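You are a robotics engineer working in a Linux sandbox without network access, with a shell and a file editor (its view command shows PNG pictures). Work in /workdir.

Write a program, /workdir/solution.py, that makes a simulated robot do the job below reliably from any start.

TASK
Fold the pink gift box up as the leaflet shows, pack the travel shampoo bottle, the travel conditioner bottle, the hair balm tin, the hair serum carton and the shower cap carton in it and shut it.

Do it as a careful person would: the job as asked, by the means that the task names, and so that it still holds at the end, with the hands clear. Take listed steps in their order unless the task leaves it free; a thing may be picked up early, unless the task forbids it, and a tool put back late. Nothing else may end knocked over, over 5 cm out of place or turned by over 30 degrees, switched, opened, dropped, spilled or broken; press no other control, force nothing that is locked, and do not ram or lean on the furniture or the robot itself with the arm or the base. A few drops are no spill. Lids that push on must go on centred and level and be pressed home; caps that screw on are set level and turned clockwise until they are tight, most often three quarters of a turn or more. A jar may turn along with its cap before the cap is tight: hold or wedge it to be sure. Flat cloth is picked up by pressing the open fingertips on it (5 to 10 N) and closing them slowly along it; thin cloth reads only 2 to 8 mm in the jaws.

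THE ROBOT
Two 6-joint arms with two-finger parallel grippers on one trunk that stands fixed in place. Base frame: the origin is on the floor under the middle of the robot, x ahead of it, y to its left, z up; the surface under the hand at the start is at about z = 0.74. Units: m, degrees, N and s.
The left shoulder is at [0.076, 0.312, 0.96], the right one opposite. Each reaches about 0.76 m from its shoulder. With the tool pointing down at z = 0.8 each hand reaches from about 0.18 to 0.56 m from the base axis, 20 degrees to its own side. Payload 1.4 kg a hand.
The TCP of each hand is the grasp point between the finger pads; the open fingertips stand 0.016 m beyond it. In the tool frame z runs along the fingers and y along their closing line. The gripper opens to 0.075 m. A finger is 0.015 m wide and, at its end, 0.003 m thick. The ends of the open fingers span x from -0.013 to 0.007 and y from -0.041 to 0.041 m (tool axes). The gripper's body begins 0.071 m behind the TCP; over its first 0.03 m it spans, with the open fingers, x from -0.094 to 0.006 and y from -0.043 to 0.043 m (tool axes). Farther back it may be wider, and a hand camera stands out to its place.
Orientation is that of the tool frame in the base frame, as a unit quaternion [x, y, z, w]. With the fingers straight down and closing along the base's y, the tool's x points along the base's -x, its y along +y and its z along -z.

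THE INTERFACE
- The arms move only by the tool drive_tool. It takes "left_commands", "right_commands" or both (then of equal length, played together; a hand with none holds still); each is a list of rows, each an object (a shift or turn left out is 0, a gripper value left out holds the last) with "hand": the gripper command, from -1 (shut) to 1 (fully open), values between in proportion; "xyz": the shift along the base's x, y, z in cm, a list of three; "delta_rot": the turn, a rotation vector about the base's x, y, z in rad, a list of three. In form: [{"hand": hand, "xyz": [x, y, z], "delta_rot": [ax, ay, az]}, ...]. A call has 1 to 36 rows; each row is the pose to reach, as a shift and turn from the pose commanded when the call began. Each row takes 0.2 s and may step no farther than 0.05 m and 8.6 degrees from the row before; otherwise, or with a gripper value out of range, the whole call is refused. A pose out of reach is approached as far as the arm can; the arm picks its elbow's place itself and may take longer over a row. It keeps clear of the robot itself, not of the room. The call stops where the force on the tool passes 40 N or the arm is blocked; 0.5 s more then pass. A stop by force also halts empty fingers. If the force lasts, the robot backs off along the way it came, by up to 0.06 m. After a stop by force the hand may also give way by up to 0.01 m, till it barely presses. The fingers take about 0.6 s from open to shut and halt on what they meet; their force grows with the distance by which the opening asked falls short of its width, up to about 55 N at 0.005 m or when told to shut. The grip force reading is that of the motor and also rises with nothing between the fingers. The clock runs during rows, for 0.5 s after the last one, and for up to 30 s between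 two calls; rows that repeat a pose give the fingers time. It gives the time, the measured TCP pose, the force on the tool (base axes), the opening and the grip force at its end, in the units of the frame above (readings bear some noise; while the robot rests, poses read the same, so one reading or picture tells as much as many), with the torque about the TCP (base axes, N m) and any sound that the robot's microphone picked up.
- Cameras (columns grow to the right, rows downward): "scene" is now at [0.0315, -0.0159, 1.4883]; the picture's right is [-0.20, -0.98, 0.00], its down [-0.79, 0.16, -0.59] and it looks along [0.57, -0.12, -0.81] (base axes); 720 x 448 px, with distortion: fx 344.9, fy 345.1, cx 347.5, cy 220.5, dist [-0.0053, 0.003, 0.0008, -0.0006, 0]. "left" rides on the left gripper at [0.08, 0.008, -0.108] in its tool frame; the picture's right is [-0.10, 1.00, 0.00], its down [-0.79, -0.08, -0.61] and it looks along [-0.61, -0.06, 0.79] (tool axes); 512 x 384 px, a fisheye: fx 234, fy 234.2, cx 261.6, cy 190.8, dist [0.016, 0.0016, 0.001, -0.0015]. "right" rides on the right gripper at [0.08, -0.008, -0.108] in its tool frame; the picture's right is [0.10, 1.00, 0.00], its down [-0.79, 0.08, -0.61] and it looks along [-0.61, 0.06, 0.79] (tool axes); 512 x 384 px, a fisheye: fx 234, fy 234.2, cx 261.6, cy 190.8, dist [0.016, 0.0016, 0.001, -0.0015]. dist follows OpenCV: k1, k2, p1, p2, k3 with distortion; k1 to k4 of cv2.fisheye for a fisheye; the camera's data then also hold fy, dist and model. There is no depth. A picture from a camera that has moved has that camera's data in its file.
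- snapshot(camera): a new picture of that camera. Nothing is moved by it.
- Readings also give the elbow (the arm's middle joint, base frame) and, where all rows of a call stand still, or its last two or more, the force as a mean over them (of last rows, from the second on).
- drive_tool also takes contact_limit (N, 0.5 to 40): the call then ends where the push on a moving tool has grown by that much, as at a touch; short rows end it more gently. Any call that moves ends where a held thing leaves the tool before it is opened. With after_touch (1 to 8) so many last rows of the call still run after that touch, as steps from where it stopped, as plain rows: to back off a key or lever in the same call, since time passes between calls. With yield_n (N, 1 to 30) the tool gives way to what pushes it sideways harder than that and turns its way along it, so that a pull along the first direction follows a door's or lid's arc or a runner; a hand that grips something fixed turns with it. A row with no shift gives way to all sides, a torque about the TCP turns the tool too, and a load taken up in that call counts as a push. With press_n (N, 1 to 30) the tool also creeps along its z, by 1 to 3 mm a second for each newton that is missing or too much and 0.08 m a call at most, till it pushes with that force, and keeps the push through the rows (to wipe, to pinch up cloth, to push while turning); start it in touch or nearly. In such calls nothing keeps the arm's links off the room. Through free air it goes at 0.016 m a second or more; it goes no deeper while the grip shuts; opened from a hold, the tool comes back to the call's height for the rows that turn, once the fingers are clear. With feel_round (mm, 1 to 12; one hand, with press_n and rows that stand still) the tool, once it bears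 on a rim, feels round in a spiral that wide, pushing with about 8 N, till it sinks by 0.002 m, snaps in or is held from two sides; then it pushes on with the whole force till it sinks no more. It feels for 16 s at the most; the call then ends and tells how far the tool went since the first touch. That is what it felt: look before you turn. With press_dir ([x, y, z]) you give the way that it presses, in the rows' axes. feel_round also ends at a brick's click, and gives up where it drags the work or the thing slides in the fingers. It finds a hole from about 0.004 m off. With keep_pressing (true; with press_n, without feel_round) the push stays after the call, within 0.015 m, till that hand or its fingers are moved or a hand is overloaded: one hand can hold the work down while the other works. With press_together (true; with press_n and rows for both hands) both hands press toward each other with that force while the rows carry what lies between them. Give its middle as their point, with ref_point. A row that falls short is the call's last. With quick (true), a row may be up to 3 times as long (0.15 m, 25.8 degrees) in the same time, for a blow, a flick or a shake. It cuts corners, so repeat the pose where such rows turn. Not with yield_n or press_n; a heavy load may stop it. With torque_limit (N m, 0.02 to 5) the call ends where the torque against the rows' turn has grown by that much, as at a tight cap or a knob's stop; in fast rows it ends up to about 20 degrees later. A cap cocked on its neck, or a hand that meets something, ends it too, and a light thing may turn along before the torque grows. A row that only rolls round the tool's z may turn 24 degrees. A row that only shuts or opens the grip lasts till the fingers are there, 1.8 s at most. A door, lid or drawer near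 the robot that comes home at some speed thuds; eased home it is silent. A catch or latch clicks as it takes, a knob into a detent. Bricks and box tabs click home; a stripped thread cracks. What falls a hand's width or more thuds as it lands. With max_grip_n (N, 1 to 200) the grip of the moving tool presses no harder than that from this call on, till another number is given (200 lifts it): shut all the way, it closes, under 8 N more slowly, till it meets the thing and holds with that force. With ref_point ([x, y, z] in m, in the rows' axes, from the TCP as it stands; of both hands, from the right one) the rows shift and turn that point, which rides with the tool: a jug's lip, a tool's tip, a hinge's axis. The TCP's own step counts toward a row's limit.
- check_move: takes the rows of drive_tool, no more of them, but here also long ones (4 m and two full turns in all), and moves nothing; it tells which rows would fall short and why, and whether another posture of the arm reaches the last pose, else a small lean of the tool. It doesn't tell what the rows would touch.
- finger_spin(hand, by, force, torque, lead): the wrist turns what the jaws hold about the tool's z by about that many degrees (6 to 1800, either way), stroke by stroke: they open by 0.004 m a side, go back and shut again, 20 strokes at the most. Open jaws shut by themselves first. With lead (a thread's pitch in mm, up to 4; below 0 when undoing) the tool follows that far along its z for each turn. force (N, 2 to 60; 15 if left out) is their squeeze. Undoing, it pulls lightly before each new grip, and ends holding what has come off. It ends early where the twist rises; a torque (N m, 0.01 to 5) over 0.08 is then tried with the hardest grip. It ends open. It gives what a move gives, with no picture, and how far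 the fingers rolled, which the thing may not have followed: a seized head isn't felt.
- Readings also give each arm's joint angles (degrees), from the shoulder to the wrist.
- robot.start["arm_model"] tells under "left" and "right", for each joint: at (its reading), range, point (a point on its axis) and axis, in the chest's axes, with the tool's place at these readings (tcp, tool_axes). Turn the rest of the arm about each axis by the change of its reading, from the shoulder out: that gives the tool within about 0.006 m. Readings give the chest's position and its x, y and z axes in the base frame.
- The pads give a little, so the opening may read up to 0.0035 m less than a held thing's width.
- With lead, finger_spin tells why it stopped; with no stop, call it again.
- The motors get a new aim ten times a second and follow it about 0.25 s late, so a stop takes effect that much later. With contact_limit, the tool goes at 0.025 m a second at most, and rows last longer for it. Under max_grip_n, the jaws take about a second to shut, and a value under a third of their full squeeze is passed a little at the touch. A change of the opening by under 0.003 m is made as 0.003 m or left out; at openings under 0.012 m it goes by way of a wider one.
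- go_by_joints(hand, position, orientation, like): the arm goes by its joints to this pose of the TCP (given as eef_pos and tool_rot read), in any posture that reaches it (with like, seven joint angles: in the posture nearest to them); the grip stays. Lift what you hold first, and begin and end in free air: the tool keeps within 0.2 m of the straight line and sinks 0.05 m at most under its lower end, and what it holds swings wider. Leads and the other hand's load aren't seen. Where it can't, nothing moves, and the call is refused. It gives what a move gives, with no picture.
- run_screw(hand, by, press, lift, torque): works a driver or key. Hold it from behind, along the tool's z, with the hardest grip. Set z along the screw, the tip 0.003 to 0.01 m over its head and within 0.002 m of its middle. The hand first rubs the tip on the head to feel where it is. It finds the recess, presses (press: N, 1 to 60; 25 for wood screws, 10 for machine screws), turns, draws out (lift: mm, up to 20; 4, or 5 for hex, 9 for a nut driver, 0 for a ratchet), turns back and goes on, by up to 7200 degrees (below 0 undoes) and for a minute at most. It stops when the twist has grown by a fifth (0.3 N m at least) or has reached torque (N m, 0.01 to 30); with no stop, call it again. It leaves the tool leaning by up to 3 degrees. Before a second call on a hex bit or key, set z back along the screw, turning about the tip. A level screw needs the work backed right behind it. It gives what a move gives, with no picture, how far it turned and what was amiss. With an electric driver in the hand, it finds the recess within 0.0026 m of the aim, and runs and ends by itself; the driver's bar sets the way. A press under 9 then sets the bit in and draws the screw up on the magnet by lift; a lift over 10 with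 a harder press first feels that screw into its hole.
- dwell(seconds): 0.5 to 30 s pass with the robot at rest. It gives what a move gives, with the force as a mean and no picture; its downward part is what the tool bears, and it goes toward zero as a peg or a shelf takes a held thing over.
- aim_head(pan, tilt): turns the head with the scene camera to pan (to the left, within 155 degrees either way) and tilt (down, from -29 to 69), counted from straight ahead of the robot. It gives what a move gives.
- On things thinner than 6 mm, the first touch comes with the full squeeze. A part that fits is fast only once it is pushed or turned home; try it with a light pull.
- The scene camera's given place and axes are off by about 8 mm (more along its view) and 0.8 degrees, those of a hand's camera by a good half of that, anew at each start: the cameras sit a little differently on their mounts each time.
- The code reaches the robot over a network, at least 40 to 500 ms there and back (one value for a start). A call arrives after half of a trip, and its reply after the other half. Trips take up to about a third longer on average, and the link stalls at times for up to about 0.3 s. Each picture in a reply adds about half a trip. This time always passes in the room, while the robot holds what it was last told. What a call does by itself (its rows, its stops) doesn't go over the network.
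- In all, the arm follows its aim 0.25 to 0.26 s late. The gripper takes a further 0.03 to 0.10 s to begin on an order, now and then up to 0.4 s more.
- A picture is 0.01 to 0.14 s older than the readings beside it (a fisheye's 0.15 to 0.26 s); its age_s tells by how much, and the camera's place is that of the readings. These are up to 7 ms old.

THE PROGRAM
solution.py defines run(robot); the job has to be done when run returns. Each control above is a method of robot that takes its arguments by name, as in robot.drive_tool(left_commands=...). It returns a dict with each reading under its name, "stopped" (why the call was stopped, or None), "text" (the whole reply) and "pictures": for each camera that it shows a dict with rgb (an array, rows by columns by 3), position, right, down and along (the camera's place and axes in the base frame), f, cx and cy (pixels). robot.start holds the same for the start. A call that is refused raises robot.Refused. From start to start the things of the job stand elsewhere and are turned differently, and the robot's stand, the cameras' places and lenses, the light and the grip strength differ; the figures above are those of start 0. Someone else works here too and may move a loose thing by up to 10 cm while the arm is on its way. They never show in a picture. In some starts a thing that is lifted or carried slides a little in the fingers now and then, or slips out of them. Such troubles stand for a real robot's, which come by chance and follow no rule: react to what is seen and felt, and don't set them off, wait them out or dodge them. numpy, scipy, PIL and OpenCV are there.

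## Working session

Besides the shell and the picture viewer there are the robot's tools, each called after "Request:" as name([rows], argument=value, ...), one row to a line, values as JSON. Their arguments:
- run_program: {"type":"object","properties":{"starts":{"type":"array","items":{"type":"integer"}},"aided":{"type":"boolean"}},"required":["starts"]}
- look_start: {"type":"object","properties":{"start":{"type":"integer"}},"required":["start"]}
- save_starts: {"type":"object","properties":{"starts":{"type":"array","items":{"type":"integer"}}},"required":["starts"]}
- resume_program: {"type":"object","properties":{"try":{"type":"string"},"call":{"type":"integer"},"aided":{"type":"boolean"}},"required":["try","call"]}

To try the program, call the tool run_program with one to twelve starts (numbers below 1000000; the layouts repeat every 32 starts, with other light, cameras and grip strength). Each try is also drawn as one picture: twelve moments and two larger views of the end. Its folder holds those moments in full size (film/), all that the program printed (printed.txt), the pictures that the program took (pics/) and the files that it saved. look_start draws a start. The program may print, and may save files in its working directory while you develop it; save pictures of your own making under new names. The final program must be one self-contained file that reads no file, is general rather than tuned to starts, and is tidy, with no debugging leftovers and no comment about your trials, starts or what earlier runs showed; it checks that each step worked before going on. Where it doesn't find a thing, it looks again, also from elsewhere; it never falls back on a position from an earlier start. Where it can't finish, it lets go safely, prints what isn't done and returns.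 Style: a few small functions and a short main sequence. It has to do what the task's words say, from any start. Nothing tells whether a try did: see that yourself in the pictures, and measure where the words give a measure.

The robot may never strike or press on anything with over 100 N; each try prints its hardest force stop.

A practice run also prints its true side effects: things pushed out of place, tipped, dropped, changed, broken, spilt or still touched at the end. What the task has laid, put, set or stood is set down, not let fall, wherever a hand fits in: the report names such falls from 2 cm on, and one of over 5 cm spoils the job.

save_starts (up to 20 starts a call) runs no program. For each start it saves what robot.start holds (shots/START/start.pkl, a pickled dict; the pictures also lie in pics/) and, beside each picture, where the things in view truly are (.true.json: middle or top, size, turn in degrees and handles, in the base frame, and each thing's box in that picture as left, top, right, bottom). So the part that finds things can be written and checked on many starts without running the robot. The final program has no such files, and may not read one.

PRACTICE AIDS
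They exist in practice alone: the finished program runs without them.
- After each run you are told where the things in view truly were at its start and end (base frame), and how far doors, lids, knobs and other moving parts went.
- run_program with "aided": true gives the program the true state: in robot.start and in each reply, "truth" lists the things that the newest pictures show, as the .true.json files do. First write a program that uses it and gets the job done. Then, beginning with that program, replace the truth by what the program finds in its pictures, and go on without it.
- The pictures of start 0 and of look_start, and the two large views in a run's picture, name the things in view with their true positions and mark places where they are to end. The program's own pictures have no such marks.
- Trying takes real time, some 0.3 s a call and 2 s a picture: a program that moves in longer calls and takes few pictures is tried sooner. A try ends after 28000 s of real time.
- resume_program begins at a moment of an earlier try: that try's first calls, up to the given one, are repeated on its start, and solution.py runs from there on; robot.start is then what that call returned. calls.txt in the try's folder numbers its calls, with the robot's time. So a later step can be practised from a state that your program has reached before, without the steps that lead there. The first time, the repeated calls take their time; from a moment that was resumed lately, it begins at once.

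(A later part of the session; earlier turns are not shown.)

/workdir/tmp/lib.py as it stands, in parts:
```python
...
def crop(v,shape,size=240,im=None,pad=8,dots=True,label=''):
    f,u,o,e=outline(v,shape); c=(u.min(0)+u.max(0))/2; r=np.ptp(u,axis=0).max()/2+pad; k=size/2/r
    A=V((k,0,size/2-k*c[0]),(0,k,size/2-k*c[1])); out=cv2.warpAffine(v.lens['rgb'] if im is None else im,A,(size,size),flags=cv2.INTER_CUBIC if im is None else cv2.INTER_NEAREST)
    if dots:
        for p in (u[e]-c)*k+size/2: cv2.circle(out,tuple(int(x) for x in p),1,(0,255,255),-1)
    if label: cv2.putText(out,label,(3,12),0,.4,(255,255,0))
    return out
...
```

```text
truly, at the end (base frame, m): pink gift box inside top [0.398, 0.0, 0.743], turned 174.0 degrees; travel conditioner bottle middle [0.429, -0.003, 0.753], turned 174.0 degrees; blue switch cap middle [0.47, -0.55, 0.747], turned -90.0 degrees; red switch cap middle [0.5, -0.485, 0.747], turned -90.0 degrees; teal hairdryer housing middle [0.474, -0.711, 0.767], turned -86.0 degrees; hairdryer fan motor middle [0.575, -0.565, 0.772], turned -90.0 degrees; copper heater coil middle [0.625, -0.485, 0.774], turned -90.0 degrees
truly, parts that move: pink gift box right side turns from 90 (shut) to 0 (open) degrees: 0 at the start, -0.1 to 142.1 on the way, 89.6 at the end; pink gift box right back ear turns from 90 (shut) to 0 (open) degrees: 0 at the start, -12.7 to 169.3 on the way, 89.4 at the end; pink gift box right front ear turns from 90 (shut) to 0 (open) degrees: -0 at the start, -12.5 to 154.8 on the way, 89.6 at the end; pink gift box right lid wing turns from 90 (shut) to 0 (open) degrees: 0 at the start, -0.2 to 172 on the way, 99.6 at the end; pink gift box back wall turns from 90 (shut) to 0 (open) degrees: -0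 at the start, -0.1 to 90.6 on the way, 87.6 at the end; pink gift box front wall turns from 90 (shut) to 0 (open) degrees: -0 at the start, -0.4 to 90.6 on the way, 89.5 at the end; pink gift box wall top turns from 90 (shut) to 0 (open) degrees: -0 at the start, -0 to 96.7 on the way, 79.4 at the end; pink gift box inner wall turns from 90 (shut) to 0 (open) degrees: 0 at the start, 0 to 110.9 on the way, 99.6 at the end

start 49: the program ran to its end; ended at 834 s after 444 calls; force stops 0; side effects: none; picture: runs/080_start49/film.png
truly, at the start (base frame, m): pink gift box middle [0.484, -0.224, 0.741], turned 172.0 degrees; travel shampoo bottle middle [0.48, 0.018, 0.75], turned -31.0 degrees; pink gift box inside top [0.484, -0.225, 0.743], turned 172.0 degrees; travel conditioner bottle middle [0.528, 0.264, 0.75], turned -114.0 degrees; hair balm tin middle [0.515, 0.145, 0.75], turned 138.0 degrees; hair serum carton middle [0.632, 0.093, 0.75], turned 8.0 degrees; shower cap carton middle [0.257, 0.07, 0.749], turned -82.0 degrees; pink gift box right side middle [0.369, -0.208, 0.741], turned to 0.0 degrees (shut 90.0, open 0.0); pink gift box right front ear middle [0.384, -0.097, 0.741], turned to -0.0 degrees (shut 90.0, open 0.0); pink gift box right back ear middle [0.354, -0.318, 0.741], turned to 0.0 degrees (shut 90.0, open 0.0); pink gift box front wall middle [0.499, -0.113, 0.741], turned to -0.0 degrees (shut 90.0, open 0.0); pink gift box wall top middle [0.503, -0.086, 0.741], turned to -0.0 degrees (shut 90.0, open 0.0); pink gift box inner wall middle [0.506, -0.059, 0.741], turned to 0.0 degrees (shut 90.0, open 0.0); pink gift box back wall middle [0.469, -0.334, 0.741], turned to -0.0 degrees (shut 90.0, open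 0.0); pink gift box right lid wing middle [0.349, -0.428, 0.741], turned to 0.0 degrees (shut 90.0, open 0.0); pink gift box left side middle [0.599, -0.239, 0.741], turned to 0.0 degrees (shut 90.0, open 0.0)
truly, at the end (base frame, m): pink gift box middle [0.399, 0.007, 0.741], turned 176.0 degrees; pink gift box inside top [0.399, 0.006, 0.743], turned 176.0 degrees; travel conditioner bottle middle [0.428, 0.002, 0.753], turned 176.0 degrees; red switch cap middle [0.45, -0.635, 0.747], turned -90.0 degrees; blue switch cap middle [0.42, -0.7, 0.747], turned -90.0 degrees; copper heater coil middle [0.575, -0.635, 0.774], turned -90.0 degrees; hairdryer fan motor middle [0.525, -0.715, 0.772], turned -90.0 degrees; teal hairdryer housing middle [0.424, -0.861, 0.767], turned -86.0 degrees
truly, parts that move: pink gift box right side turns from 90 (shut) to 0 (open) degrees: 0 at the start, -0.1 to 143 on the way, 89.9 at the end; pink gift box right front ear turns from 90 (shut) to 0 (open) degrees: -0 at the start, -14.3 to 156.7 on the way, 89.6 at the end; pink gift box right back ear turns from 90 (shut) to 0 (open) degrees: 0 at the start, -14.5 to 167.2 on the way, 89.6 at the end; pink gift box front wall turns from 90 (shut) to 0 (open) degrees: -0 at the start, -0.1 to 90.7 on the way, 89.5 at the end; pink gift box wall top turns from 90 (shut) to 0 (open) degrees: -0 at the start, -0.2 to 97.4 on the way, 81.2 at the end; pink gift box inner wall turns from 90 (shut) to 0 (open) degrees: 0 at the start, 0 to 107.6 on the way, 97.9 at the end; pink gift box back wall turns from 90 (shut) to 0 (open) degrees: -0 at the start, -0.1 to 90.5 on the way, 87.8 at the end; pink gift box right lid wing turns from 90 (shut) to 0 (open) degrees: 0 at the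 start, 0 to 172 on the way, 98.8 at the end

start 1001: the program ran to its end; ended at 752 s after 415 calls; force stops 1, the hardest at 40 N; side effects: none; picture: runs/080_start1001/film.png
truly, at the start (base frame, m): pink gift box middle [0.459, -0.259, 0.741], turned 171.0 degrees; travel shampoo bottle middle [0.476, 0.023, 0.75], turned 14.0 degrees; pink gift box inside top [0.459, -0.26, 0.743], turned 171.0 degrees; travel conditioner bottle middle [0.289, 0.045, 0.75], turned -62.0 degrees; hair balm tin middle [0.377, 0.112, 0.75], turned 84.0 degrees; hair serum carton middle [0.5, 0.225, 0.75], turned -154.0 degrees; shower cap carton middle [0.626, 0.143, 0.749], turned -52.0 degrees; pink gift box right front ear middle [0.362, -0.129, 0.741], turned to -0.0 degrees (shut 90.0, open 0.0); pink gift box right side middle [0.344, -0.24, 0.741], turned to 0.0 degrees (shut 90.0, open 0.0); pink gift box wall top middle [0.481, -0.121, 0.741], turned to -0.0 degrees (shut 90.0, open 0.0); pink gift box inner wall middle [0.485, -0.094, 0.741], turned to -0.0 degrees (shut 90.0, open 0.0); pink gift box front wall middle [0.477, -0.149, 0.741], turned to -0.0 degrees (shut 90.0, open 0.0); pink gift box right back ear middle [0.327, -0.349, 0.741], turned to 0.0 degrees (shut 90.0, open 0.0); pink gift box back wall middle [0.441, -0.368, 0.741], turned to -0.0 degrees (shut 90.0, open 0.0); pink gift box left front ear middle [0.591, -0.166, 0.741], turned to -0.0 degrees (shut 90.0, open 0.0)
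truly, at the end (base frame, m): pink gift box middle [0.39, 0.012, 0.741], turned 173.0 degrees; travel shampoo bottle middle [0.414, -0.042, 0.753], turned -4.0 degrees; pink gift box inside top [0.389, 0.01, 0.743], turned 173.0 degrees; travel conditioner bottle middle [0.42, 0.006, 0.753], turned -6.0 degrees; hair balm tin middle [0.338, -0.014, 0.753], turned 83.0 degrees; hair serum carton middle [0.427, 0.052, 0.753], turned 174.0 degrees; shower cap carton middle [0.351, 0.058, 0.752], turned -6.0 degrees; red switch cap middle [0.45, -0.685, 0.747], turned -90.0 degrees; blue switch cap middle [0.42, -0.75, 0.747], turned -90.0 degrees; copper heater coil middle [0.575, -0.685, 0.774], turned -90.0 degrees; hairdryer fan motor middle [0.525, -0.765, 0.772], turned -90.0 degrees
truly, parts that move: pink gift box right front ear turns from 90 (shut) to 0 (open) degrees: -0 at the start, -16.4 to 154.8 on the way, 89.6 at the end; pink gift box right side turns from 90 (shut) to 0 (open) degrees: 0 at the start, -0.2 to 142.2 on the way, 89.5 at the end; pink gift box wall top turns from 90 (shut) to 0 (open) degrees: -0 at the start, -0 to 96.8 on the way, 80 at the end; pink gift box inner wall turns from 90 (shut) to 0 (open) degrees: -0 at the start, -0 to 108.6 on the way, 99.1 at the end; pink gift box front wall turns from 90 (shut) to 0 (open) degrees: -0 at the start, -0.3 to 90.7 on the way, 89.5 at the end; pink gift box right back ear turns from 90 (shut) to 0 (open) degrees: 0 at the start, -16.4 to 170.6 on the way, 89.5 at the end; pink gift box back wall turns from 90 (shut) to 0 (open) degrees: -0 at the start, -0.1 to 90.5 on the way, 89.1 at the end; pink gift box left front ear turns from 90 (shut) to 0 (open) degrees: -0 at the start, -14.3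 to 151 on the way, 89.6 at the end

start 51: the program ran to its end; ended at 794 s after 428 calls; force stops 0; side effects: none; picture: runs/080_start51/film.png
truly, at the start (base frame, m): pink gift box middle [0.49, -0.18, 0.741], turned 164.0 degrees; travel shampoo bottle middle [0.31, 0.213, 0.75], turned -133.0 degrees; pink gift box inside top [0.49, -0.182, 0.743], turned 164.0 degrees; travel conditioner bottle middle [0.501, 0.088, 0.75], turned -84.0 degrees; hair balm tin middle [0.451, 0.305, 0.75], turned 131.0 degrees; hair serum carton middle [0.384, 0.073, 0.75], turned -89.0 degrees; shower cap carton middle [0.616, 0.204, 0.749], turned 163.0 degrees; pink gift box right side middle [0.379, -0.148, 0.741], turned to 0.0 degrees (shut 90.0, open 0.0); pink gift box right front ear middle [0.41, -0.04, 0.741], turned to -0.0 degrees (shut 90.0, open 0.0); pink gift box right back ear middle [0.348, -0.254, 0.741], turned to 0.0 degrees (shut 90.0, open 0.0); pink gift box front wall middle [0.521, -0.073, 0.741], turned to -0.0 degrees (shut 90.0, open 0.0); pink gift box wall top middle [0.529, -0.046, 0.741], turned to -0.0 degrees (shut 90.0, open 0.0); pink gift box inner wall middle [0.536, -0.02, 0.741], turned to -0.0 degrees (shut 90.0, open 0.0); pink gift box back wall middle [0.46, -0.287, 0.741], turned to -0.0 degrees (shut 90.0, open 0.0); pink gift box right lid wing middle [0.328, -0.363, 0.741], turned to 0.0 degrees (shut 90.0, open 0.0); pink gift box left side middle [0.602, -0.212, 0.741], turned to 0.0 degrees (shut 90.0, open 0.0)
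truly, at the end (base frame, m): pink gift box middle [0.41, 0.004, 0.741], turned 174.0 degrees; travel shampoo bottle middle [0.435, -0.048, 0.753], turned -5.0 degrees; pink gift box inside top [0.41, 0.002, 0.743], turned 174.0 degrees; travel conditioner bottle middle [0.44, -0.002, 0.753], turned -5.0 degrees; hair balm tin middle [0.362, -0.021, 0.753], turned 130.0 degrees; hair serum carton middle [0.448, 0.047, 0.753], turned -6.0 degrees; shower cap carton middle [0.372, 0.048, 0.752], turned 175.0 degrees; red switch cap middle [0.45, -0.635, 0.747], turned -90.0 degrees; blue switch cap middle [0.42, -0.7, 0.747], turned -90.0 degrees; copper heater coil middle [0.575, -0.635, 0.774], turned -90.0 degrees; hairdryer fan motor middle [0.525, -0.715, 0.772], turned -90.0 degrees; teal hairdryer housing middle [0.424, -0.861, 0.767], turned -86.0 degrees
truly, parts that move: pink gift box right side turns from 90 (shut) to 0 (open) degrees: 0 at the start, -0.1 to 141 on the way, 89.6 at the end; pink gift box right front ear turns from 90 (shut) to 0 (open) degrees: -0 at the start, -10.1 to 153.1 on the way, 89.6 at the end; pink gift box right back ear turns from 90 (shut) to 0 (open) degrees: 0 at the start, -10.3 to 167.9 on the way, 90.6 at the end; pink gift box front wall turns from 90 (shut) to 0 (open) degrees: -0 at the start, -0.1 to 90.7 on the way, 89.5 at the end; pink gift box wall top turns from 90 (shut) to 0 (open) degrees: -0 at the start, -0.2 to 95.7 on the way, 81 at the end; pink gift box inner wall turns from 90 (shut) to 0 (open) degrees: -0 at the start, -0 to 103.3 on the way, 98.1 at the end; pink gift box back wall turns from 90 (shut) to 0 (open) degrees: -0 at the start, -0.1 to 90.6 on the way, 88.2 at the end; pink gift box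 right lid wing turns from 90 (shut) to 0 (open) degrees: 0 at the start, -0.4 to 172 on the way, 99.3 at the end

start 53: the program ran to its end; ended at 789 s after 426 calls; force stops 0; side effects: none; picture: runs/080_start53/film.png
truly, at the start (base frame, m): pink gift box middle [0.467, -0.285, 0.741], turned 167.0 degrees; travel shampoo bottle middle [0.561, 0.057, 0.75], turned 8.0 degrees; pink gift box inside top [0.466, -0.286, 0.743], turned 167.0 degrees; travel conditioner bottle middle [0.43, 0.066, 0.75], turned 130.0 degrees; hair balm tin middle [0.415, 0.199, 0.75], turned 51.0 degrees; hair serum carton middle [0.697, 0.061, 0.75], turned -34.0 degrees; shower cap carton middle [0.342, -0.031, 0.749], turned -147.0 degrees; pink gift box right front ear middle [0.379, -0.149, 0.741], turned to -0.0 degrees (shut 90.0, open 0.0); pink gift box right side middle [0.353, -0.259, 0.741], turned to 0.0 degrees (shut 90.0, open 0.0); pink gift box front wall middle [0.492, -0.176, 0.741], turned to -0.0 degrees (shut 90.0, open 0.0); pink gift box wall top middle [0.498, -0.149, 0.741], turned to -0.0 degrees (shut 90.0, open 0.0); pink gift box inner wall middle [0.504, -0.122, 0.741], turned to -0.0 degrees (shut 90.0, open 0.0); pink gift box right back ear middle [0.329, -0.367, 0.741], turned to 0.0 degrees (shut 90.0, open 0.0); pink gift box back wall middle [0.442, -0.393, 0.741], turned to -0.0 degrees (shut 90.0, open 0.0); pink gift box left front ear middle [0.605, -0.201, 0.741], turned to -0.0 degrees (shut 90.0, open 0.0); pink gift box left side middle [0.58, -0.311, 0.741], turned to 0.0 degrees (shut 90.0, open 0.0)
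truly, at the end (base frame, m): pink gift box middle [0.4, 0.001, 0.741], turned 175.0 degrees; travel shampoo bottle middle [0.422, -0.053, 0.753], turned -6.0 degrees; pink gift box inside top [0.399, -0.001, 0.743], turned 175.0 degrees; travel conditioner bottle middle [0.431, -0.006, 0.753], turned 176.0 degrees; hair balm tin middle [0.348, -0.025, 0.753], turned 50.0 degrees; hair serum carton middle [0.435, 0.042, 0.753], turned -6.0 degrees; shower cap carton middle [0.36, 0.041, 0.752], turned 174.0 degrees; red switch cap middle [0.45, -0.685, 0.747], turned -90.0 degrees; blue switch cap middle [0.42, -0.75, 0.747], turned -90.0 degrees; copper heater coil middle [0.575, -0.685, 0.774], turned -90.0 degrees; hairdryer fan motor middle [0.525, -0.765, 0.772], turned -90.0 degrees
truly, parts that move: pink gift box right front ear turns from 90 (shut) to 0 (open) degrees: -0 at the start, -13.4 to 157.1 on the way, 89.6 at the end; pink gift box right side turns from 90 (shut) to 0 (open) degrees: 0 at the start, -0.1 to 142.6 on the way, 89.5 at the end; pink gift box front wall turns from 90 (shut) to 0 (open) degrees: -0 at the start, -0.1 to 90.7 on the way, 89.5 at the end; pink gift box wall top turns from 90 (shut) to 0 (open) degrees: -0 at the start, -0 to 96.9 on the way, 79.3 at the end; pink gift box inner wall turns from 90 (shut) to 0 (open) degrees: -0 at the start, -0 to 108.6 on the way, 99.7 at the end; pink gift box right back ear turns from 90 (shut) to 0 (open) degrees: 0 at the start, -13.6 to 165.8 on the way, 89.5 at the end; pink gift box back wall turns from 90 (shut) to 0 (open) degrees: -0 at the start, -0.1 to 90.6 on the way, 88.8 at the end; pink gift box left front ear turns from 90 (shut) to 0 (open) degrees: -0 at the start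, -12.9 to 150.1 on the way, 89.6 at the end

start 54: the program ran to its end; ended at 854 s after 444 calls; force stops 0; side effects: none; picture: runs/080_start54/film.png
truly, at the start (base frame, m): pink gift box middle [0.528, -0.155, 0.741], turned 155.0 degrees; travel shampoo bottle middle [0.703, 0.079, 0.75], turned -99.0 degrees; pink gift box inside top [0.527, -0.156, 0.743], turned 155.0 degrees; travel conditioner bottle middle [0.567, 0.263, 0.75], turned -105.0 degrees; hair balm tin middle [0.617, 0.105, 0.75], turned -78.0 degrees; hair serum carton middle [0.429, 0.156, 0.75], turned 124.0 degrees; shower cap carton middle [0.693, 0.191, 0.749], turned 27.0 degrees; pink gift box right back ear middle [0.376, -0.206, 0.741], turned to 0.0 degrees (shut 90.0, open 0.0); pink gift box right side middle [0.422, -0.105, 0.741], turned to 0.0 degrees (shut 90.0, open 0.0); pink gift box right lid wing middle [0.338, -0.309, 0.741], turned to 0.0 degrees (shut 90.0, open 0.0); pink gift box right front ear middle [0.47, -0.004, 0.741], turned to -0.0 degrees (shut 90.0, open 0.0); pink gift box back wall middle [0.48, -0.255, 0.741], turned to -0.0 degrees (shut 90.0, open 0.0); pink gift box lid middle [0.436, -0.351, 0.741], turned to 0.0 degrees (shut 90.0, open 0.0); pink gift box front wall middle [0.575, -0.054, 0.741], turned to -0.0 degrees (shut 90.0, open 0.0); pink gift box wall top middle [0.587, -0.029, 0.741], turned to -0.0 degrees (shut 90.0, open 0.0); pink gift box inner wall middle [0.598, -0.004, 0.741], turned to -0.0 degrees (shut 90.0, open 0.0)
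truly, at the end (base frame, m): pink gift box middle [0.399, -0.006, 0.741], turned 176.0 degrees; travel shampoo bottle middle [0.425, -0.058, 0.753], turned -4.0 degrees; pink gift box inside top [0.399, -0.008, 0.743], turned 176.0 degrees; travel conditioner bottle middle [0.428, -0.012, 0.753], turned 176.0 degrees; shower cap carton middle [0.358, 0.038, 0.752], turned -5.0 degrees; red switch cap middle [0.55, -0.635, 0.747], turned -90.0 degrees; blue switch cap middle [0.52, -0.7, 0.747], turned -90.0 degrees
truly, parts that move: pink gift box right back ear turns from 90 (shut) to 0 (open) degrees: 0 at the start, -17.8 to 167.8 on the way, 89.5 at the end; pink gift box right side turns from 90 (shut) to 0 (open) degrees: 0 at the start, -0.1 to 142.7 on the way, 90.5 at the end; pink gift box right lid wing turns from 90 (shut) to 0 (open) degrees: 0 at the start, 0 to 172 on the way, 98.8 at the end; pink gift box right front ear turns from 90 (shut) to 0 (open) degrees: -0 at the start, -17.9 to 154.1 on the way, 89.6 at the end; pink gift box back wall turns from 90 (shut) to 0 (open) degrees: -0 at the start, -0.3 to 90.5 on the way, 87.7 at the end; pink gift box lid turns from 90 (shut) to 0 (open) degrees: 0 at the start, -0.9 to 94.5 on the way, 94.5 at the end; pink gift box front wall turns from 90 (shut) to 0 (open) degrees: -0 at the start, -0.1 to 91 on the way, 89.5 at the end; pink gift box wall top turns from 90 (shut) to 0 (open) degrees: -0 at the start, -0 to 96.5 on the way, 79.3 at the end

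start 55: the program ran to its end; ended at 779 s after 398 calls; force stops 1, the hardest at 40 N; side effects: none; picture: runs/080_start55/film.png
truly, at the start (base frame, m): pink gift box middle [0.457, -0.138, 0.741], turned 163.0 degrees; travel shampoo bottle middle [0.448, 0.113, 0.75], turned -1.0 degrees; pink gift box inside top [0.457, -0.14, 0.743], turned 163.0 degrees; travel conditioner bottle middle [0.486, 0.423, 0.75], turned 103.0 degrees; hair balm tin middle [0.35, 0.113, 0.75], turned -131.0 degrees; hair serum carton middle [0.381, 0.292, 0.75], turned -22.0 degrees; shower cap carton middle [0.632, 0.263, 0.749], turned 89.0 degrees; pink gift box right side middle [0.346, -0.103, 0.741], turned to 0.0 degrees (shut 90.0, open 0.0); pink gift box right front ear middle [0.38, 0.004, 0.741], turned to -0.0 degrees (shut 90.0, open 0.0); pink gift box right back ear middle [0.313, -0.209, 0.741], turned to 0.0 degrees (shut 90.0, open 0.0); pink gift box front wall middle [0.49, -0.032, 0.741], turned to -0.0 degrees (shut 90.0, open 0.0); pink gift box wall top middle [0.499, -0.005, 0.741], turned to -0.0 degrees (shut 90.0, open 0.0); pink gift box inner wall middle [0.507, 0.021, 0.741], turned to -0.0 degrees (shut 90.0, open 0.0); pink gift box back wall middle [0.424, -0.244, 0.741], turned to -0.0 degrees (shut 90.0, open 0.0); pink gift box right lid wing middle [0.29, -0.317, 0.741], turned to 0.0 degrees (shut 90.0, open 0.0); pink gift box lid middle [0.392, -0.345, 0.741], turned to 0.0 degrees (shut 90.0, open 0.0)
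truly, at the end (base frame, m): pink gift box middle [0.402, 0.001, 0.741], turned 174.0 degrees; pink gift box inside top [0.402, 0.0, 0.743], turned 174.0 degrees; shower cap carton middle [0.366, 0.046, 0.752], turned -6.0 degrees; blue switch cap middle [0.42, -0.6, 0.747], turned -90.0 degrees; red switch cap middle [0.45, -0.535, 0.747], turned -90.0 degrees; hairdryer fan motor middle [0.525, -0.615, 0.772], turned -90.0 degrees; copper heater coil middle [0.575, -0.535, 0.774], turned -90.0 degrees; teal hairdryer housing middle [0.424, -0.761, 0.767], turned -86.0 degrees; white lint filter middle [0.625, -0.615, 0.751], turned -90.0 degrees
truly, parts that move: pink gift box right side turns from 90 (shut) to 0 (open) degrees: 0 at the start, -0.2 to 143.1 on the way, 89.5 at the end; pink gift box right front ear turns from 90 (shut) to 0 (open) degrees: -0 at the start, -14.6 to 156.5 on the way, 89.6 at the end; pink gift box right back ear turns from 90 (shut) to 0 (open) degrees: 0 at the start, -14.8 to 167.7 on the way, 89.5 at the end; pink gift box front wall turns from 90 (shut) to 0 (open) degrees: -0 at the start, -0.1 to 90.8 on the way, 89.5 at the end; pink gift box wall top turns from 90 (shut) to 0 (open) degrees: -0 at the start, -0 to 96.6 on the way, 79.9 at the end; pink gift box inner wall turns from 90 (shut) to 0 (open) degrees: -0 at the start, -0 to 109.2 on the way, 99.2 at the end; pink gift box back wall turns from 90 (shut) to 0 (open) degrees: -0 at the start, -0.5 to 90.6 on the way, 88.9 at the end; pink gift box right lid wing turns from 90 (shut) to 0 (open) degrees: 0 at the start, 0 to 172 on the way, 97.8 at the end

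start 56: the program ran to its end; ended at 775 s after 386 calls; force stops 0; side effects: none; picture: runs/080_start56/film.png
truly, at the start (base frame, m): pink gift box middle [0.488, -0.088, 0.741], turned -168.0 degrees; travel shampoo bottle middle [0.397, 0.324, 0.75], turned -12.0 degrees; pink gift box inside top [0.488, -0.09, 0.743], turned -168.0 degrees; travel conditioner bottle middle [0.551, 0.221, 0.75], turned -33.0 degrees; hair balm tin middle [0.424, 0.224, 0.75], turned -152.0 degrees; hair serum carton middle [0.307, 0.155, 0.75], turned 105.0 degrees; shower cap carton middle [0.506, 0.389, 0.749], turned -101.0 degrees; pink gift box right front ear middle [0.35, -0.003, 0.741], turned to -0.0 degrees (shut 90.0, open 0.0); pink gift box right side middle [0.375, -0.113, 0.741], turned to 0.0 degrees (shut 90.0, open 0.0); pink gift box front wall middle [0.464, 0.021, 0.741], turned to -0.0 degrees (shut 90.0, open 0.0); pink gift box wall top middle [0.458, 0.048, 0.741], turned to -0.0 degrees (shut 90.0, open 0.0); pink gift box inner wall middle [0.452, 0.075, 0.741], turned to -0.0 degrees (shut 90.0, open 0.0); pink gift box right back ear middle [0.399, -0.221, 0.741], turned to 0.0 degrees (shut 90.0, open 0.0); pink gift box back wall middle [0.512, -0.197, 0.741], turned to -0.0 degrees (shut 90.0, open 0.0); pink gift box left front ear middle [0.577, 0.047, 0.741], turned to -0.0 degrees (shut 90.0, open 0.0); pink gift box left side middle [0.601, -0.063, 0.741], turned to 0.0 degrees (shut 90.0, open 0.0)
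truly, at the end (base frame, m): pink gift box middle [0.384, 0.007, 0.741], turned 176.0 degrees; travel shampoo bottle middle [0.41, -0.046, 0.753], turned -4.0 degrees; pink gift box inside top [0.384, 0.005, 0.743], turned 176.0 degrees; travel conditioner bottle middle [0.414, 0.001, 0.753], turned -4.0 degrees; hair balm tin middle [0.334, -0.021, 0.753], turned -153.0 degrees; hair serum carton middle [0.419, 0.048, 0.753], turned 176.0 degrees; shower cap carton middle [0.342, 0.046, 0.752], turned 176.0 degrees; blue switch cap middle [0.42, -0.6, 0.747], turned -90.0 degrees; red switch cap middle [0.45, -0.535, 0.747], turned -90.0 degrees; hairdryer fan motor middle [0.525, -0.615, 0.772], turned -90.0 degrees; teal hairdryer housing middle [0.424, -0.761, 0.767], turned -86.0 degrees; copper heater coil middle [0.575, -0.535, 0.774], turned -90.0 degrees
truly, parts that move: pink gift box right front ear turns from 90 (shut) to 0 (open) degrees: -0 at the start, -10.9 to 155.4 on the way, 89.6 at the end; pink gift box right side turns from 90 (shut) to 0 (open) degrees: 0 at the start, -0.1 to 141.4 on the way, 90 at the end; pink gift box front wall turns from 90 (shut) to 0 (open) degrees: -0 at the start, -0.1 to 90.7 on the way, 89.5 at the end; pink gift box wall top turns from 90 (shut) to 0 (open) degrees: -0 at the start, -0 to 97.5 on the way, 80.1 at the end; pink gift box inner wall turns from 90 (shut) to 0 (open) degrees: -0 at the start, -0 to 109.8 on the way, 99 at the end; pink gift box right back ear turns from 90 (shut) to 0 (open) degrees: 0 at the start, -11.1 to 168.5 on the way, 89.4 at the end; pink gift box back wall turns from 90 (shut) to 0 (open) degrees: -0 at the start, -0.2 to 90.5 on the way, 87.6 at the end; pink gift box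 left front ear turns from 90 (shut) to 0 (open) degrees: -0 at the start, -11.6 to 151.6 on the way, 89.6 at the end

start 57: the program ran to its end; ended at 889 s after 459 calls; force stops 0; side effects: none; picture: runs/080_start57/film.png
truly, at the start (base frame, m): pink gift box middle [0.42, -0.226, 0.741], turned -170.0 degrees; travel shampoo bottle middle [0.526, 0.185, 0.75], turned -164.0 degrees; pink gift box inside top [0.42, -0.227, 0.743], turned -170.0 degrees; travel conditioner bottle middle [0.414, 0.101, 0.75], turned 170.0 degrees; hair balm tin middle [0.652, 0.041, 0.75], turned 47.0 degrees; hair serum carton middle [0.567, 0.087, 0.75], turned 123.0 degrees; shower cap carton middle [0.305, 0.038, 0.749], turned 12.0 degrees; pink gift box right front ear middle [0.287, -0.135, 0.741], turned to -0.0 degrees (shut 90.0, open 0.0); pink gift box wall top middle [0.396, -0.089, 0.741], turned to -0.0 degrees (shut 90.0, open 0.0); pink gift box inner wall middle [0.392, -0.062, 0.741], turned to -0.0 degrees (shut 90.0, open 0.0); pink gift box front wall middle [0.401, -0.116, 0.741], turned to -0.0 degrees (shut 90.0, open 0.0); pink gift box right side middle [0.306, -0.245, 0.741], turned to 0.0 degrees (shut 90.0, open 0.0); pink gift box left front ear middle [0.515, -0.095, 0.741], turned to -0.0 degrees (shut 90.0, open 0.0); pink gift box left side middle [0.535, -0.206, 0.741], turned to 0.0 degrees (shut 90.0, open 0.0); pink gift box right back ear middle [0.325, -0.355, 0.741], turned to 0.0 degrees (shut 90.0, open 0.0); pink gift box back wall middle [0.439, -0.335, 0.741], turned to -0.0 degrees (shut 90.0, open 0.0)
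truly, at the end (base frame, m): pink gift box middle [0.387, 0.002, 0.741], turned 176.0 degrees; travel shampoo bottle middle [0.413, -0.052, 0.753], turned 177.0 degrees; pink gift box inside top [0.387, 0.001, 0.743], turned 176.0 degrees; travel conditioner bottle middle [0.414, -0.004, 0.753], turned 177.0 degrees; hair serum carton middle [0.424, 0.044, 0.753], turned 178.0 degrees; red switch cap middle [0.45, -0.685, 0.747], turned -90.0 degrees; blue switch cap middle [0.42, -0.75, 0.747], turned -90.0 degrees; copper heater coil middle [0.575, -0.685, 0.774], turned -90.0 degrees; hairdryer fan motor middle [0.525, -0.765, 0.772], turned -90.0 degrees
truly, parts that move: pink gift box right front ear turns from 90 (shut) to 0 (open) degrees: -0 at the start, -18.4 to 156.5 on the way, 89.6 at the end; pink gift box wall top turns from 90 (shut) to 0 (open) degrees: -0 at the start, -0.3 to 98 on the way, 80.6 at the end; pink gift box inner wall turns from 90 (shut) to 0 (open) degrees: -0 at the start, -0 to 108.3 on the way, 98.4 at the end; pink gift box front wall turns from 90 (shut) to 0 (open) degrees: -0 at the start, -0 to 90.8 on the way, 89.5 at the end; pink gift box right side turns from 90 (shut) to 0 (open) degrees: 0 at the start, -0.1 to 142.9 on the way, 89.6 at the end; pink gift box left front ear turns from 90 (shut) to 0 (open) degrees: -0 at the start, -13.8 to 152.3 on the way, 89.6 at the end; pink gift box left side turns from 90 (shut) to 0 (open) degrees: 0 at the start, 0 to 142.8 on the way, 89.6 at the end; pink gift box right back ear turns from 90 (shut) to 0 (open) degrees: 0 at the start, -18.3 to 170.8 on the way, 89.5 at the end
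```

```bash
cd /workdir
for r in runs/080_start*; do echo "$(basename $r): $(grep -c '== -> False' $r/log.txt) false [$(grep -B100000 -n '' $r/log.txt | awk '/== [0-9]+ /{s=$2} /== -> False/{printf s" "}')] stops [$(awk '/^== [0-9]+ /{s=$2} /STOP/{printf s" "}' $r/log.txt)] reach [$(awk '/^== [0-9]+ /{s=$2} /out of reach/{printf s" "}' $r/log.txt)] $(grep '== ->' $r/log.txt | tail -1 | cut -c7-) $(cat $r/printed.txt | head -1 | cut -c1-80)"; done; ls runs/080_start39/film | head -20
```

```text
080_start1001: 0 false [] stops [4 8 ] reach [13 ] True RS90 LS90 RF90 LF90 RB90 LB92 FW90 WT80 IW99 BW89 LID93 RW99 LW99 FL87 
080_start39: 1 false [4 ] stops [] reach [] True RS90 LS90 RF90 LF90 RB90 LB90 FW90 WT83 IW96 BW88 LID94 RW99 LW99 FL85 
080_start40: 0 false [] stops [8 ] reach [] True RS90 LS90 RF90 LF90 RB90 LB90 FW90 WT80 IW99 BW88 LID94 RW98 LW97 FL85 
080_start42: 1 false [4 ] stops [8 ] reach [] True RS90 LS90 RF90 LF90 RB90 LB90 FW90 WT80 IW99 BW88 LID94 RW98 LW96 FL86 
080_start48: 0 false [] stops [4 18 ] reach [] True RS90 LS90 RF90 LF90 RB89 LB89 FW90 WT79 IW100 BW88 LID94 RW100 LW99 FL86 
080_start49: 1 false [4 ] stops [1 ] reach [] True RS90 LS90 RF90 LF90 RB90 LB90 FW90 WT81 IW98 BW88 LID94 RW99 LW97 FL86 
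080_start51: 0 false [] stops [] reach [] True RS90 LS90 RF90 LF90 RB91 LB90 FW90 WT81 IW98 BW88 LID94 RW99 LW99 FL86 
080_start53: 0 false [] stops [18 ] reach [] True RS90 LS90 RF90 LF90 RB90 LB91 FW90 WT79 IW100 BW89 LID94 RW98 LW97 FL86 
080_start54: 0 false [] stops [] reach [] True RS90 LS90 RF90 LF90 RB90 LB90 FW90 WT79 IW100 BW88 LID94 RW99 LW98 FL85 
080_start55: 0 false [] stops [12 ] reach [] True RS90 LS90 RF90 LF90 RB90 LB90 FW90 WT80 IW99 BW89 LID93 RW98 LW97 FL87 
080_start56: 0 false [] stops [] reach [] True RS90 LS90 RF90 LF90 RB89 LB89 FW90 WT80 IW99 BW88 LID94 RW99 LW97 FL86 
080_start57: 0 false [] stops [8 ] reach [4 4 4 13 ] True RS90 LS90 RF90 LF90 RB90 LB91 FW90 WT81 IW98 BW88 LID94 RW99 LW99 FL86 
00_0s.png
01_77s.png
02_180s.png
03_338s.png
04_436s.png
05_538s.png
06_650s.png
07_680s.png
08_720s.png
09_781s.png
10_805s.png
11_859s.png
```

View /workdir/runs/080_start57/film.png

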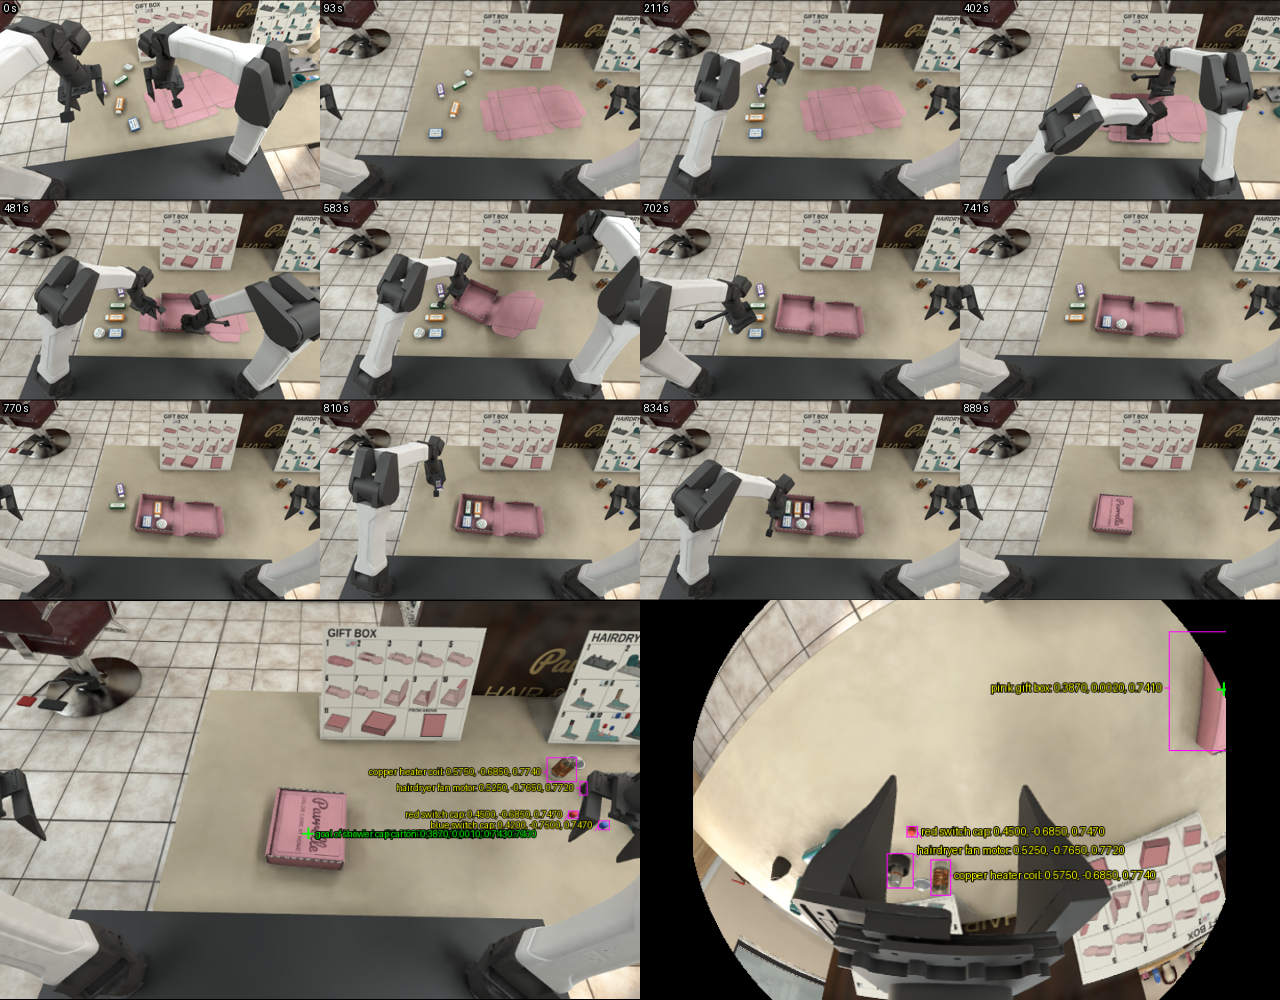

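```bash
cd /workdir && for s in 39 42 49; do echo "#### $s"; ./lg 080 $s 4 | awk '/== -> /{exit} 1' | cut -c1-150 | tail -n +5 | head -14; done; for s in 1001 48 55 49 53; do echo "#### $s"; grep -B1 -A1 STOP runs/080_start$s/log.txt | grep -v "roll_front\|seat_front" | cut -c1-260 | sed -E 's/[a-z_]+>//'; done
```

```text
#### 39
123 lever_1241 l[2 2 -2]F[4 -2 -22]o0 r[-4 3 2]F[-5 3 -4]o61
124 lever_1242 l[1 2 -1]F[3 -1 -22]o0 r[-2 2 -1]F[-6 2 -3]o61 | box[-33 3 65 0 43] RS42 LS6 BW12
125 lever_1244 l[2 2 -2]F[4 -1 -22]o0 r[-5 2 3]F[-6 3 -2]o61 | box[-11 1 21 0 12] LS2 RS12 BW2 FW2
126 lever_1246 l[0 3 -2]F[1 0 -22]o0 r[3 1 2]F[2 0 -1]o60 | box[-10 1 17 0 10] RS10
127 fold_f1274 r[3 1 3]F[3 1 -1]o75 | box[-9 1 10 0 5] RS5
128 fold_f1275 l[2 3 -2]F[3 -1 -23]o0 r[-5 4 2]F[-6 2 -1]o75
129 raise_1204 l[2 3 -1]F[4 -2 -22]o0 r[-3 3 5]F[-9 4 -6]o75 | box[-9 1 1 -1 0] LS32 RS-0 BW0
130 raise_1209 l[2 2 -1]F[4 -2 -23]o0 r[5 4 3]F[-8 3 0]o75 | box[-9 1 3 -1 1]
131 raise_1209 l[2 3 -1]F[4 -2 -21]o0 r[13 3 6]F[-11 3 0]o68 | box[-9 1 6 -1 3] LS37 RS2
132 raise_1212 l[0 3 -2]F[1 1 -23]o0 r[0 0 0]F[-1 -1 2]o75 | box[-9 1 3 -1 1] LS15
#### 42
154 lever_1241 l[1 3 -2]F[6 -2 -22]o0 r[-6 1 2]F[-7 3 -4]o60
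155 lever_1242 l[0 3 -2]F[4 -1 -23]o0 r[-4 2 0]F[-7 2 -3]o60 | box[-31 2 66 1 43] RS42 LS6 BW12 LID5 bw-34
156 lever_1244 l[1 3 -2]F[4 0 -21]o0 r[-6 1 0]F[-5 4 -2]o60 | box[-7 1 20 0 12] RS12 LS2 BW2 FW2 LID2 bw-10
157 lever_1246 l[-1 4 -2]F[1 1 -23]o0 r[3 -1 0]F[-2 -1 1]o60 | box[-7 1 17 0 10] RS10 bw-8
158 fold_f1274 r[1 0 3]F[3 1 -1]o74 | box[-6 1 9 0 5] RS5 bw-4
159 fold_f1275 l[1 3 -2]F[4 0 -23]o0 r[-7 4 1]F[-6 2 -2]o75
160 raise_1204 l[1 3 -2]F[4 0 -21]o0 r[-5 5 5]F[-7 3 -8]o74 | box[-5 1 1 0 0] LS32 RS-0 BW0 bw0
161 raise_1209 l[1 3 -2]F[5 -4 -22]o0 r[3 5 2]F[-9 2 -1]o75
162 raise_1209 l[1 3 -2]F[4 -1 -23]o0 r[11 5 6]F[-7 4 -2]o68 | box[-6 1 6 0 3] LS35 RS3 bw-2
163 raise_1212 l[-1 4 -2]F[2 -1 -22]o0 r[-1 0 0]F[0 0 0]o75 | box[-6 0 3 0 1] LS15 RS1
#### 49
144 lever_1241 l[2 2 -1]F[5 -1 -23]o0 r[-5 3 1]F[-6 2 -2]o60
145 lever_1242 l[2 2 -1]F[4 -1 -23]o0 r[-1 3 -1]F[-6 2 -3]o60 | box[-26 6 65 1 43] RS42 LS6 BW12 LID5 RW4 bw-34
146 lever_1244 l[2 2 -1]F[5 0 -21]o0 r[-5 3 2]F[-5 3 -2]o60 | box[-4 5 21 0 12] RS12 LS2 BW2 FW2 LID2 bw-10
147 lever_1246 l[1 3 -1]F[1 0 -24]o0 r[0 1 0]F[-2 -1 1]o60 | box[-3 5 16 0 9] RS9 bw-7
148 fold_f1274 r[1 1 4]F[-1 0 -1]o75 | box[-3 5 11 0 6] RS6 bw-5
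149 fold_f1275 l[2 2 -1]F[4 -2 -23]o0 r[-6 4 1]F[-9 2 -2]o75
150 raise_1204 l[2 2 -1]F[5 -1 -22]o0 r[-3 5 5]F[-8 4 -8]o75 | box[-2 5 1 0 0] LS33 RS-0 BW0 bw0
151 raise_1209 l[2 2 -1]F[4 -1 -24]o0 r[4 5 3]F[-7 2 -1]o75 | box[-2 5 3 0 1]
152 raise_1209 l[2 2 -1]F[5 -1 -23]o0 r[12 5 6]F[-8 3 -1]o68 | box[-2 5 6 0 3] LS38 RS3 bw-2
153 raise_1212 l[1 3 -1]F[0 1 -22]o0 r[1 0 1]F[3 1 -1]o75 | box[-2 5 3 0 1] LS16
#### 1001
  = locate err[12 -9 0] 
118 240s fold_far_side:1270  l[-1 2 1]a0F[1 -1 0]o0 |  STOP stopped in row 7 (left hand): the force on the tool passed its limit at 40 N (th
119 241s settle:672  r[0 0 0]a0F[1 0 0]o60 | 
--
#### 48
  = locate err[1 -3 0] 
90 201s fold_far_side:1270  l[-1 2 1]a0F[2 -1 0]o0 |  STOP stopped in row 7 (left hand): the force on the tool passed its limit at 40 N (th
91 202s settle:672  r[0 0 0]a0F[0 0 0]o60 | 
--
305 612s set_grip:665  l[1 -1 0]a0F[-1 1 0]o36 | 
306 614s grasp:952  l[0 0 -1]a0F[2 0 1]o16 |  STOP stopped in row 3 (left hand): the held thing left the tool; the commanded pose i
307 615s settle:672  l[1 0 0]a0F[0 1 0]o0 | 
#### 55
226 446s carry:1140  l[-3 5 -6]a1F[-2 2 1]o8 | box[3 0 4 0 1] bw35
227 448s carry:1142  l[-5 3 -6]a1F[-1 -1 0]o8 | box[-1 -2 2 0 0] LB89 STOP stopped in row 10 (left hand): the force on the tool passed its limit at 40 N (t
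228 448s view:712 scene  | 
#### 49
55 107s set_grip:665  l[1 1 1]a0F[0 0 1]o35 | 
56 110s grasp:952  l[1 2 -3]a0F[-4 2 1]o0 | purple[471 17 0 -55 0] STOP stopped in row 3 (left hand): the held thing left the tool; the commanded pose i
57 110s settle:672  l[0 0 0]a0F[0 1 -1]o0 | 
#### 53
303 571s set_grip:665  l[-1 1 -1]a0F[0 0 -1]o35 | 
304 573s grasp:952  l[-1 0 -1]a0F[-1 0 0]o15 | orange[309 273 0 117 0] STOP stopped in row 3 (left hand): the held thing left the tool; the commanded pose i
305 574s settle:672  l[0 0 0]a0F[1 1 0]o0 | 
```

```bash
cd /workdir; python3 - <<'E'
import sys; sys.path.insert(0,'/workdir')
from PIL import Image
im=Image.open('runs/080_start54/pics/007_scene.png'); print(im.size)
im.crop((330,45,560,180)).resize((1150,675),Image.LANCZOS).save('tmp/a.png')
E
```

```text
5:- leaflet: 1 flat,2 sides,3 front ears,4 front wall,5 wall top,6 inner wall(tabs click),7 back ears,8 back wall,9 lid wings,10 flap,11 lid (wings+flap inside)
6-- starts: box x .38-.55,y -.31..-.08,yaw -32..38; items x .26-.74,y -.05...42 (tab.py lists them)
7-- items: shampoo (purple) & conditioner (orange) .09x.036x.02, tin .051 dia x.02, serum (green) .078x.026x.021, cap carton (blue) .06x.042x.019; inside .156x.136
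8-- files: kin.py (fk/ik/margin/tool, exact to 0.3mm), mot.py (Bot: move/jump/snap/state, logs to runs/N/log.txt), cam.py (load/project/rectify), sheet.py; experiments: cat kin.py mot.py body.py > solution.py
9-- tracking in free air ~1-2 mm; pressing stiffness ~0.7 N/mm; vertical tool reaches only ~0.52 from (0.06,+-0.3); truth (aided) is refreshed in every reply for things in the newest pictures
10-- runs/009_start{0,3}/data.pkl: 30 hand pictures of the flat blank each with readings (calibration data)
11-- finger shape (h = height above tip): x from +0.006 (straight, camera side) to -0.006-0.93h (h<.055; -0.1 at h=.07); thickness 2mm at tip, 7mm at h=.027, 25mm at h=.07 (inner face flat); rail at h>.085, y +-.055
--
--
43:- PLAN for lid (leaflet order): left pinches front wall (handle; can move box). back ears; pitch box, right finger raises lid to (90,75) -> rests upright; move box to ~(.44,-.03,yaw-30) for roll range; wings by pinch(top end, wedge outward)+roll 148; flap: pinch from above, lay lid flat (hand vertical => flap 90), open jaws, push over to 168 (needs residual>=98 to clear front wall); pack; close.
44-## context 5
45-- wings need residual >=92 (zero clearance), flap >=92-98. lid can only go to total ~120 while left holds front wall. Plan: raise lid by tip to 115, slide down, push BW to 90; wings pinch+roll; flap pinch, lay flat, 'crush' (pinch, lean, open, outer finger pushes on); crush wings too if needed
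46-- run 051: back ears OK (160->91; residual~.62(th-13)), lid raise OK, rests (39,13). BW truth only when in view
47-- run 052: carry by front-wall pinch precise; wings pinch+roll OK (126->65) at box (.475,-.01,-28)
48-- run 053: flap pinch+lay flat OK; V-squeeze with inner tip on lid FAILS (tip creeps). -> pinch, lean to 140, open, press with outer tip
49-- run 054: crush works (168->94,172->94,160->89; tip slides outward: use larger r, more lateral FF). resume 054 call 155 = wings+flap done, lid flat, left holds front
(720, 448)
```

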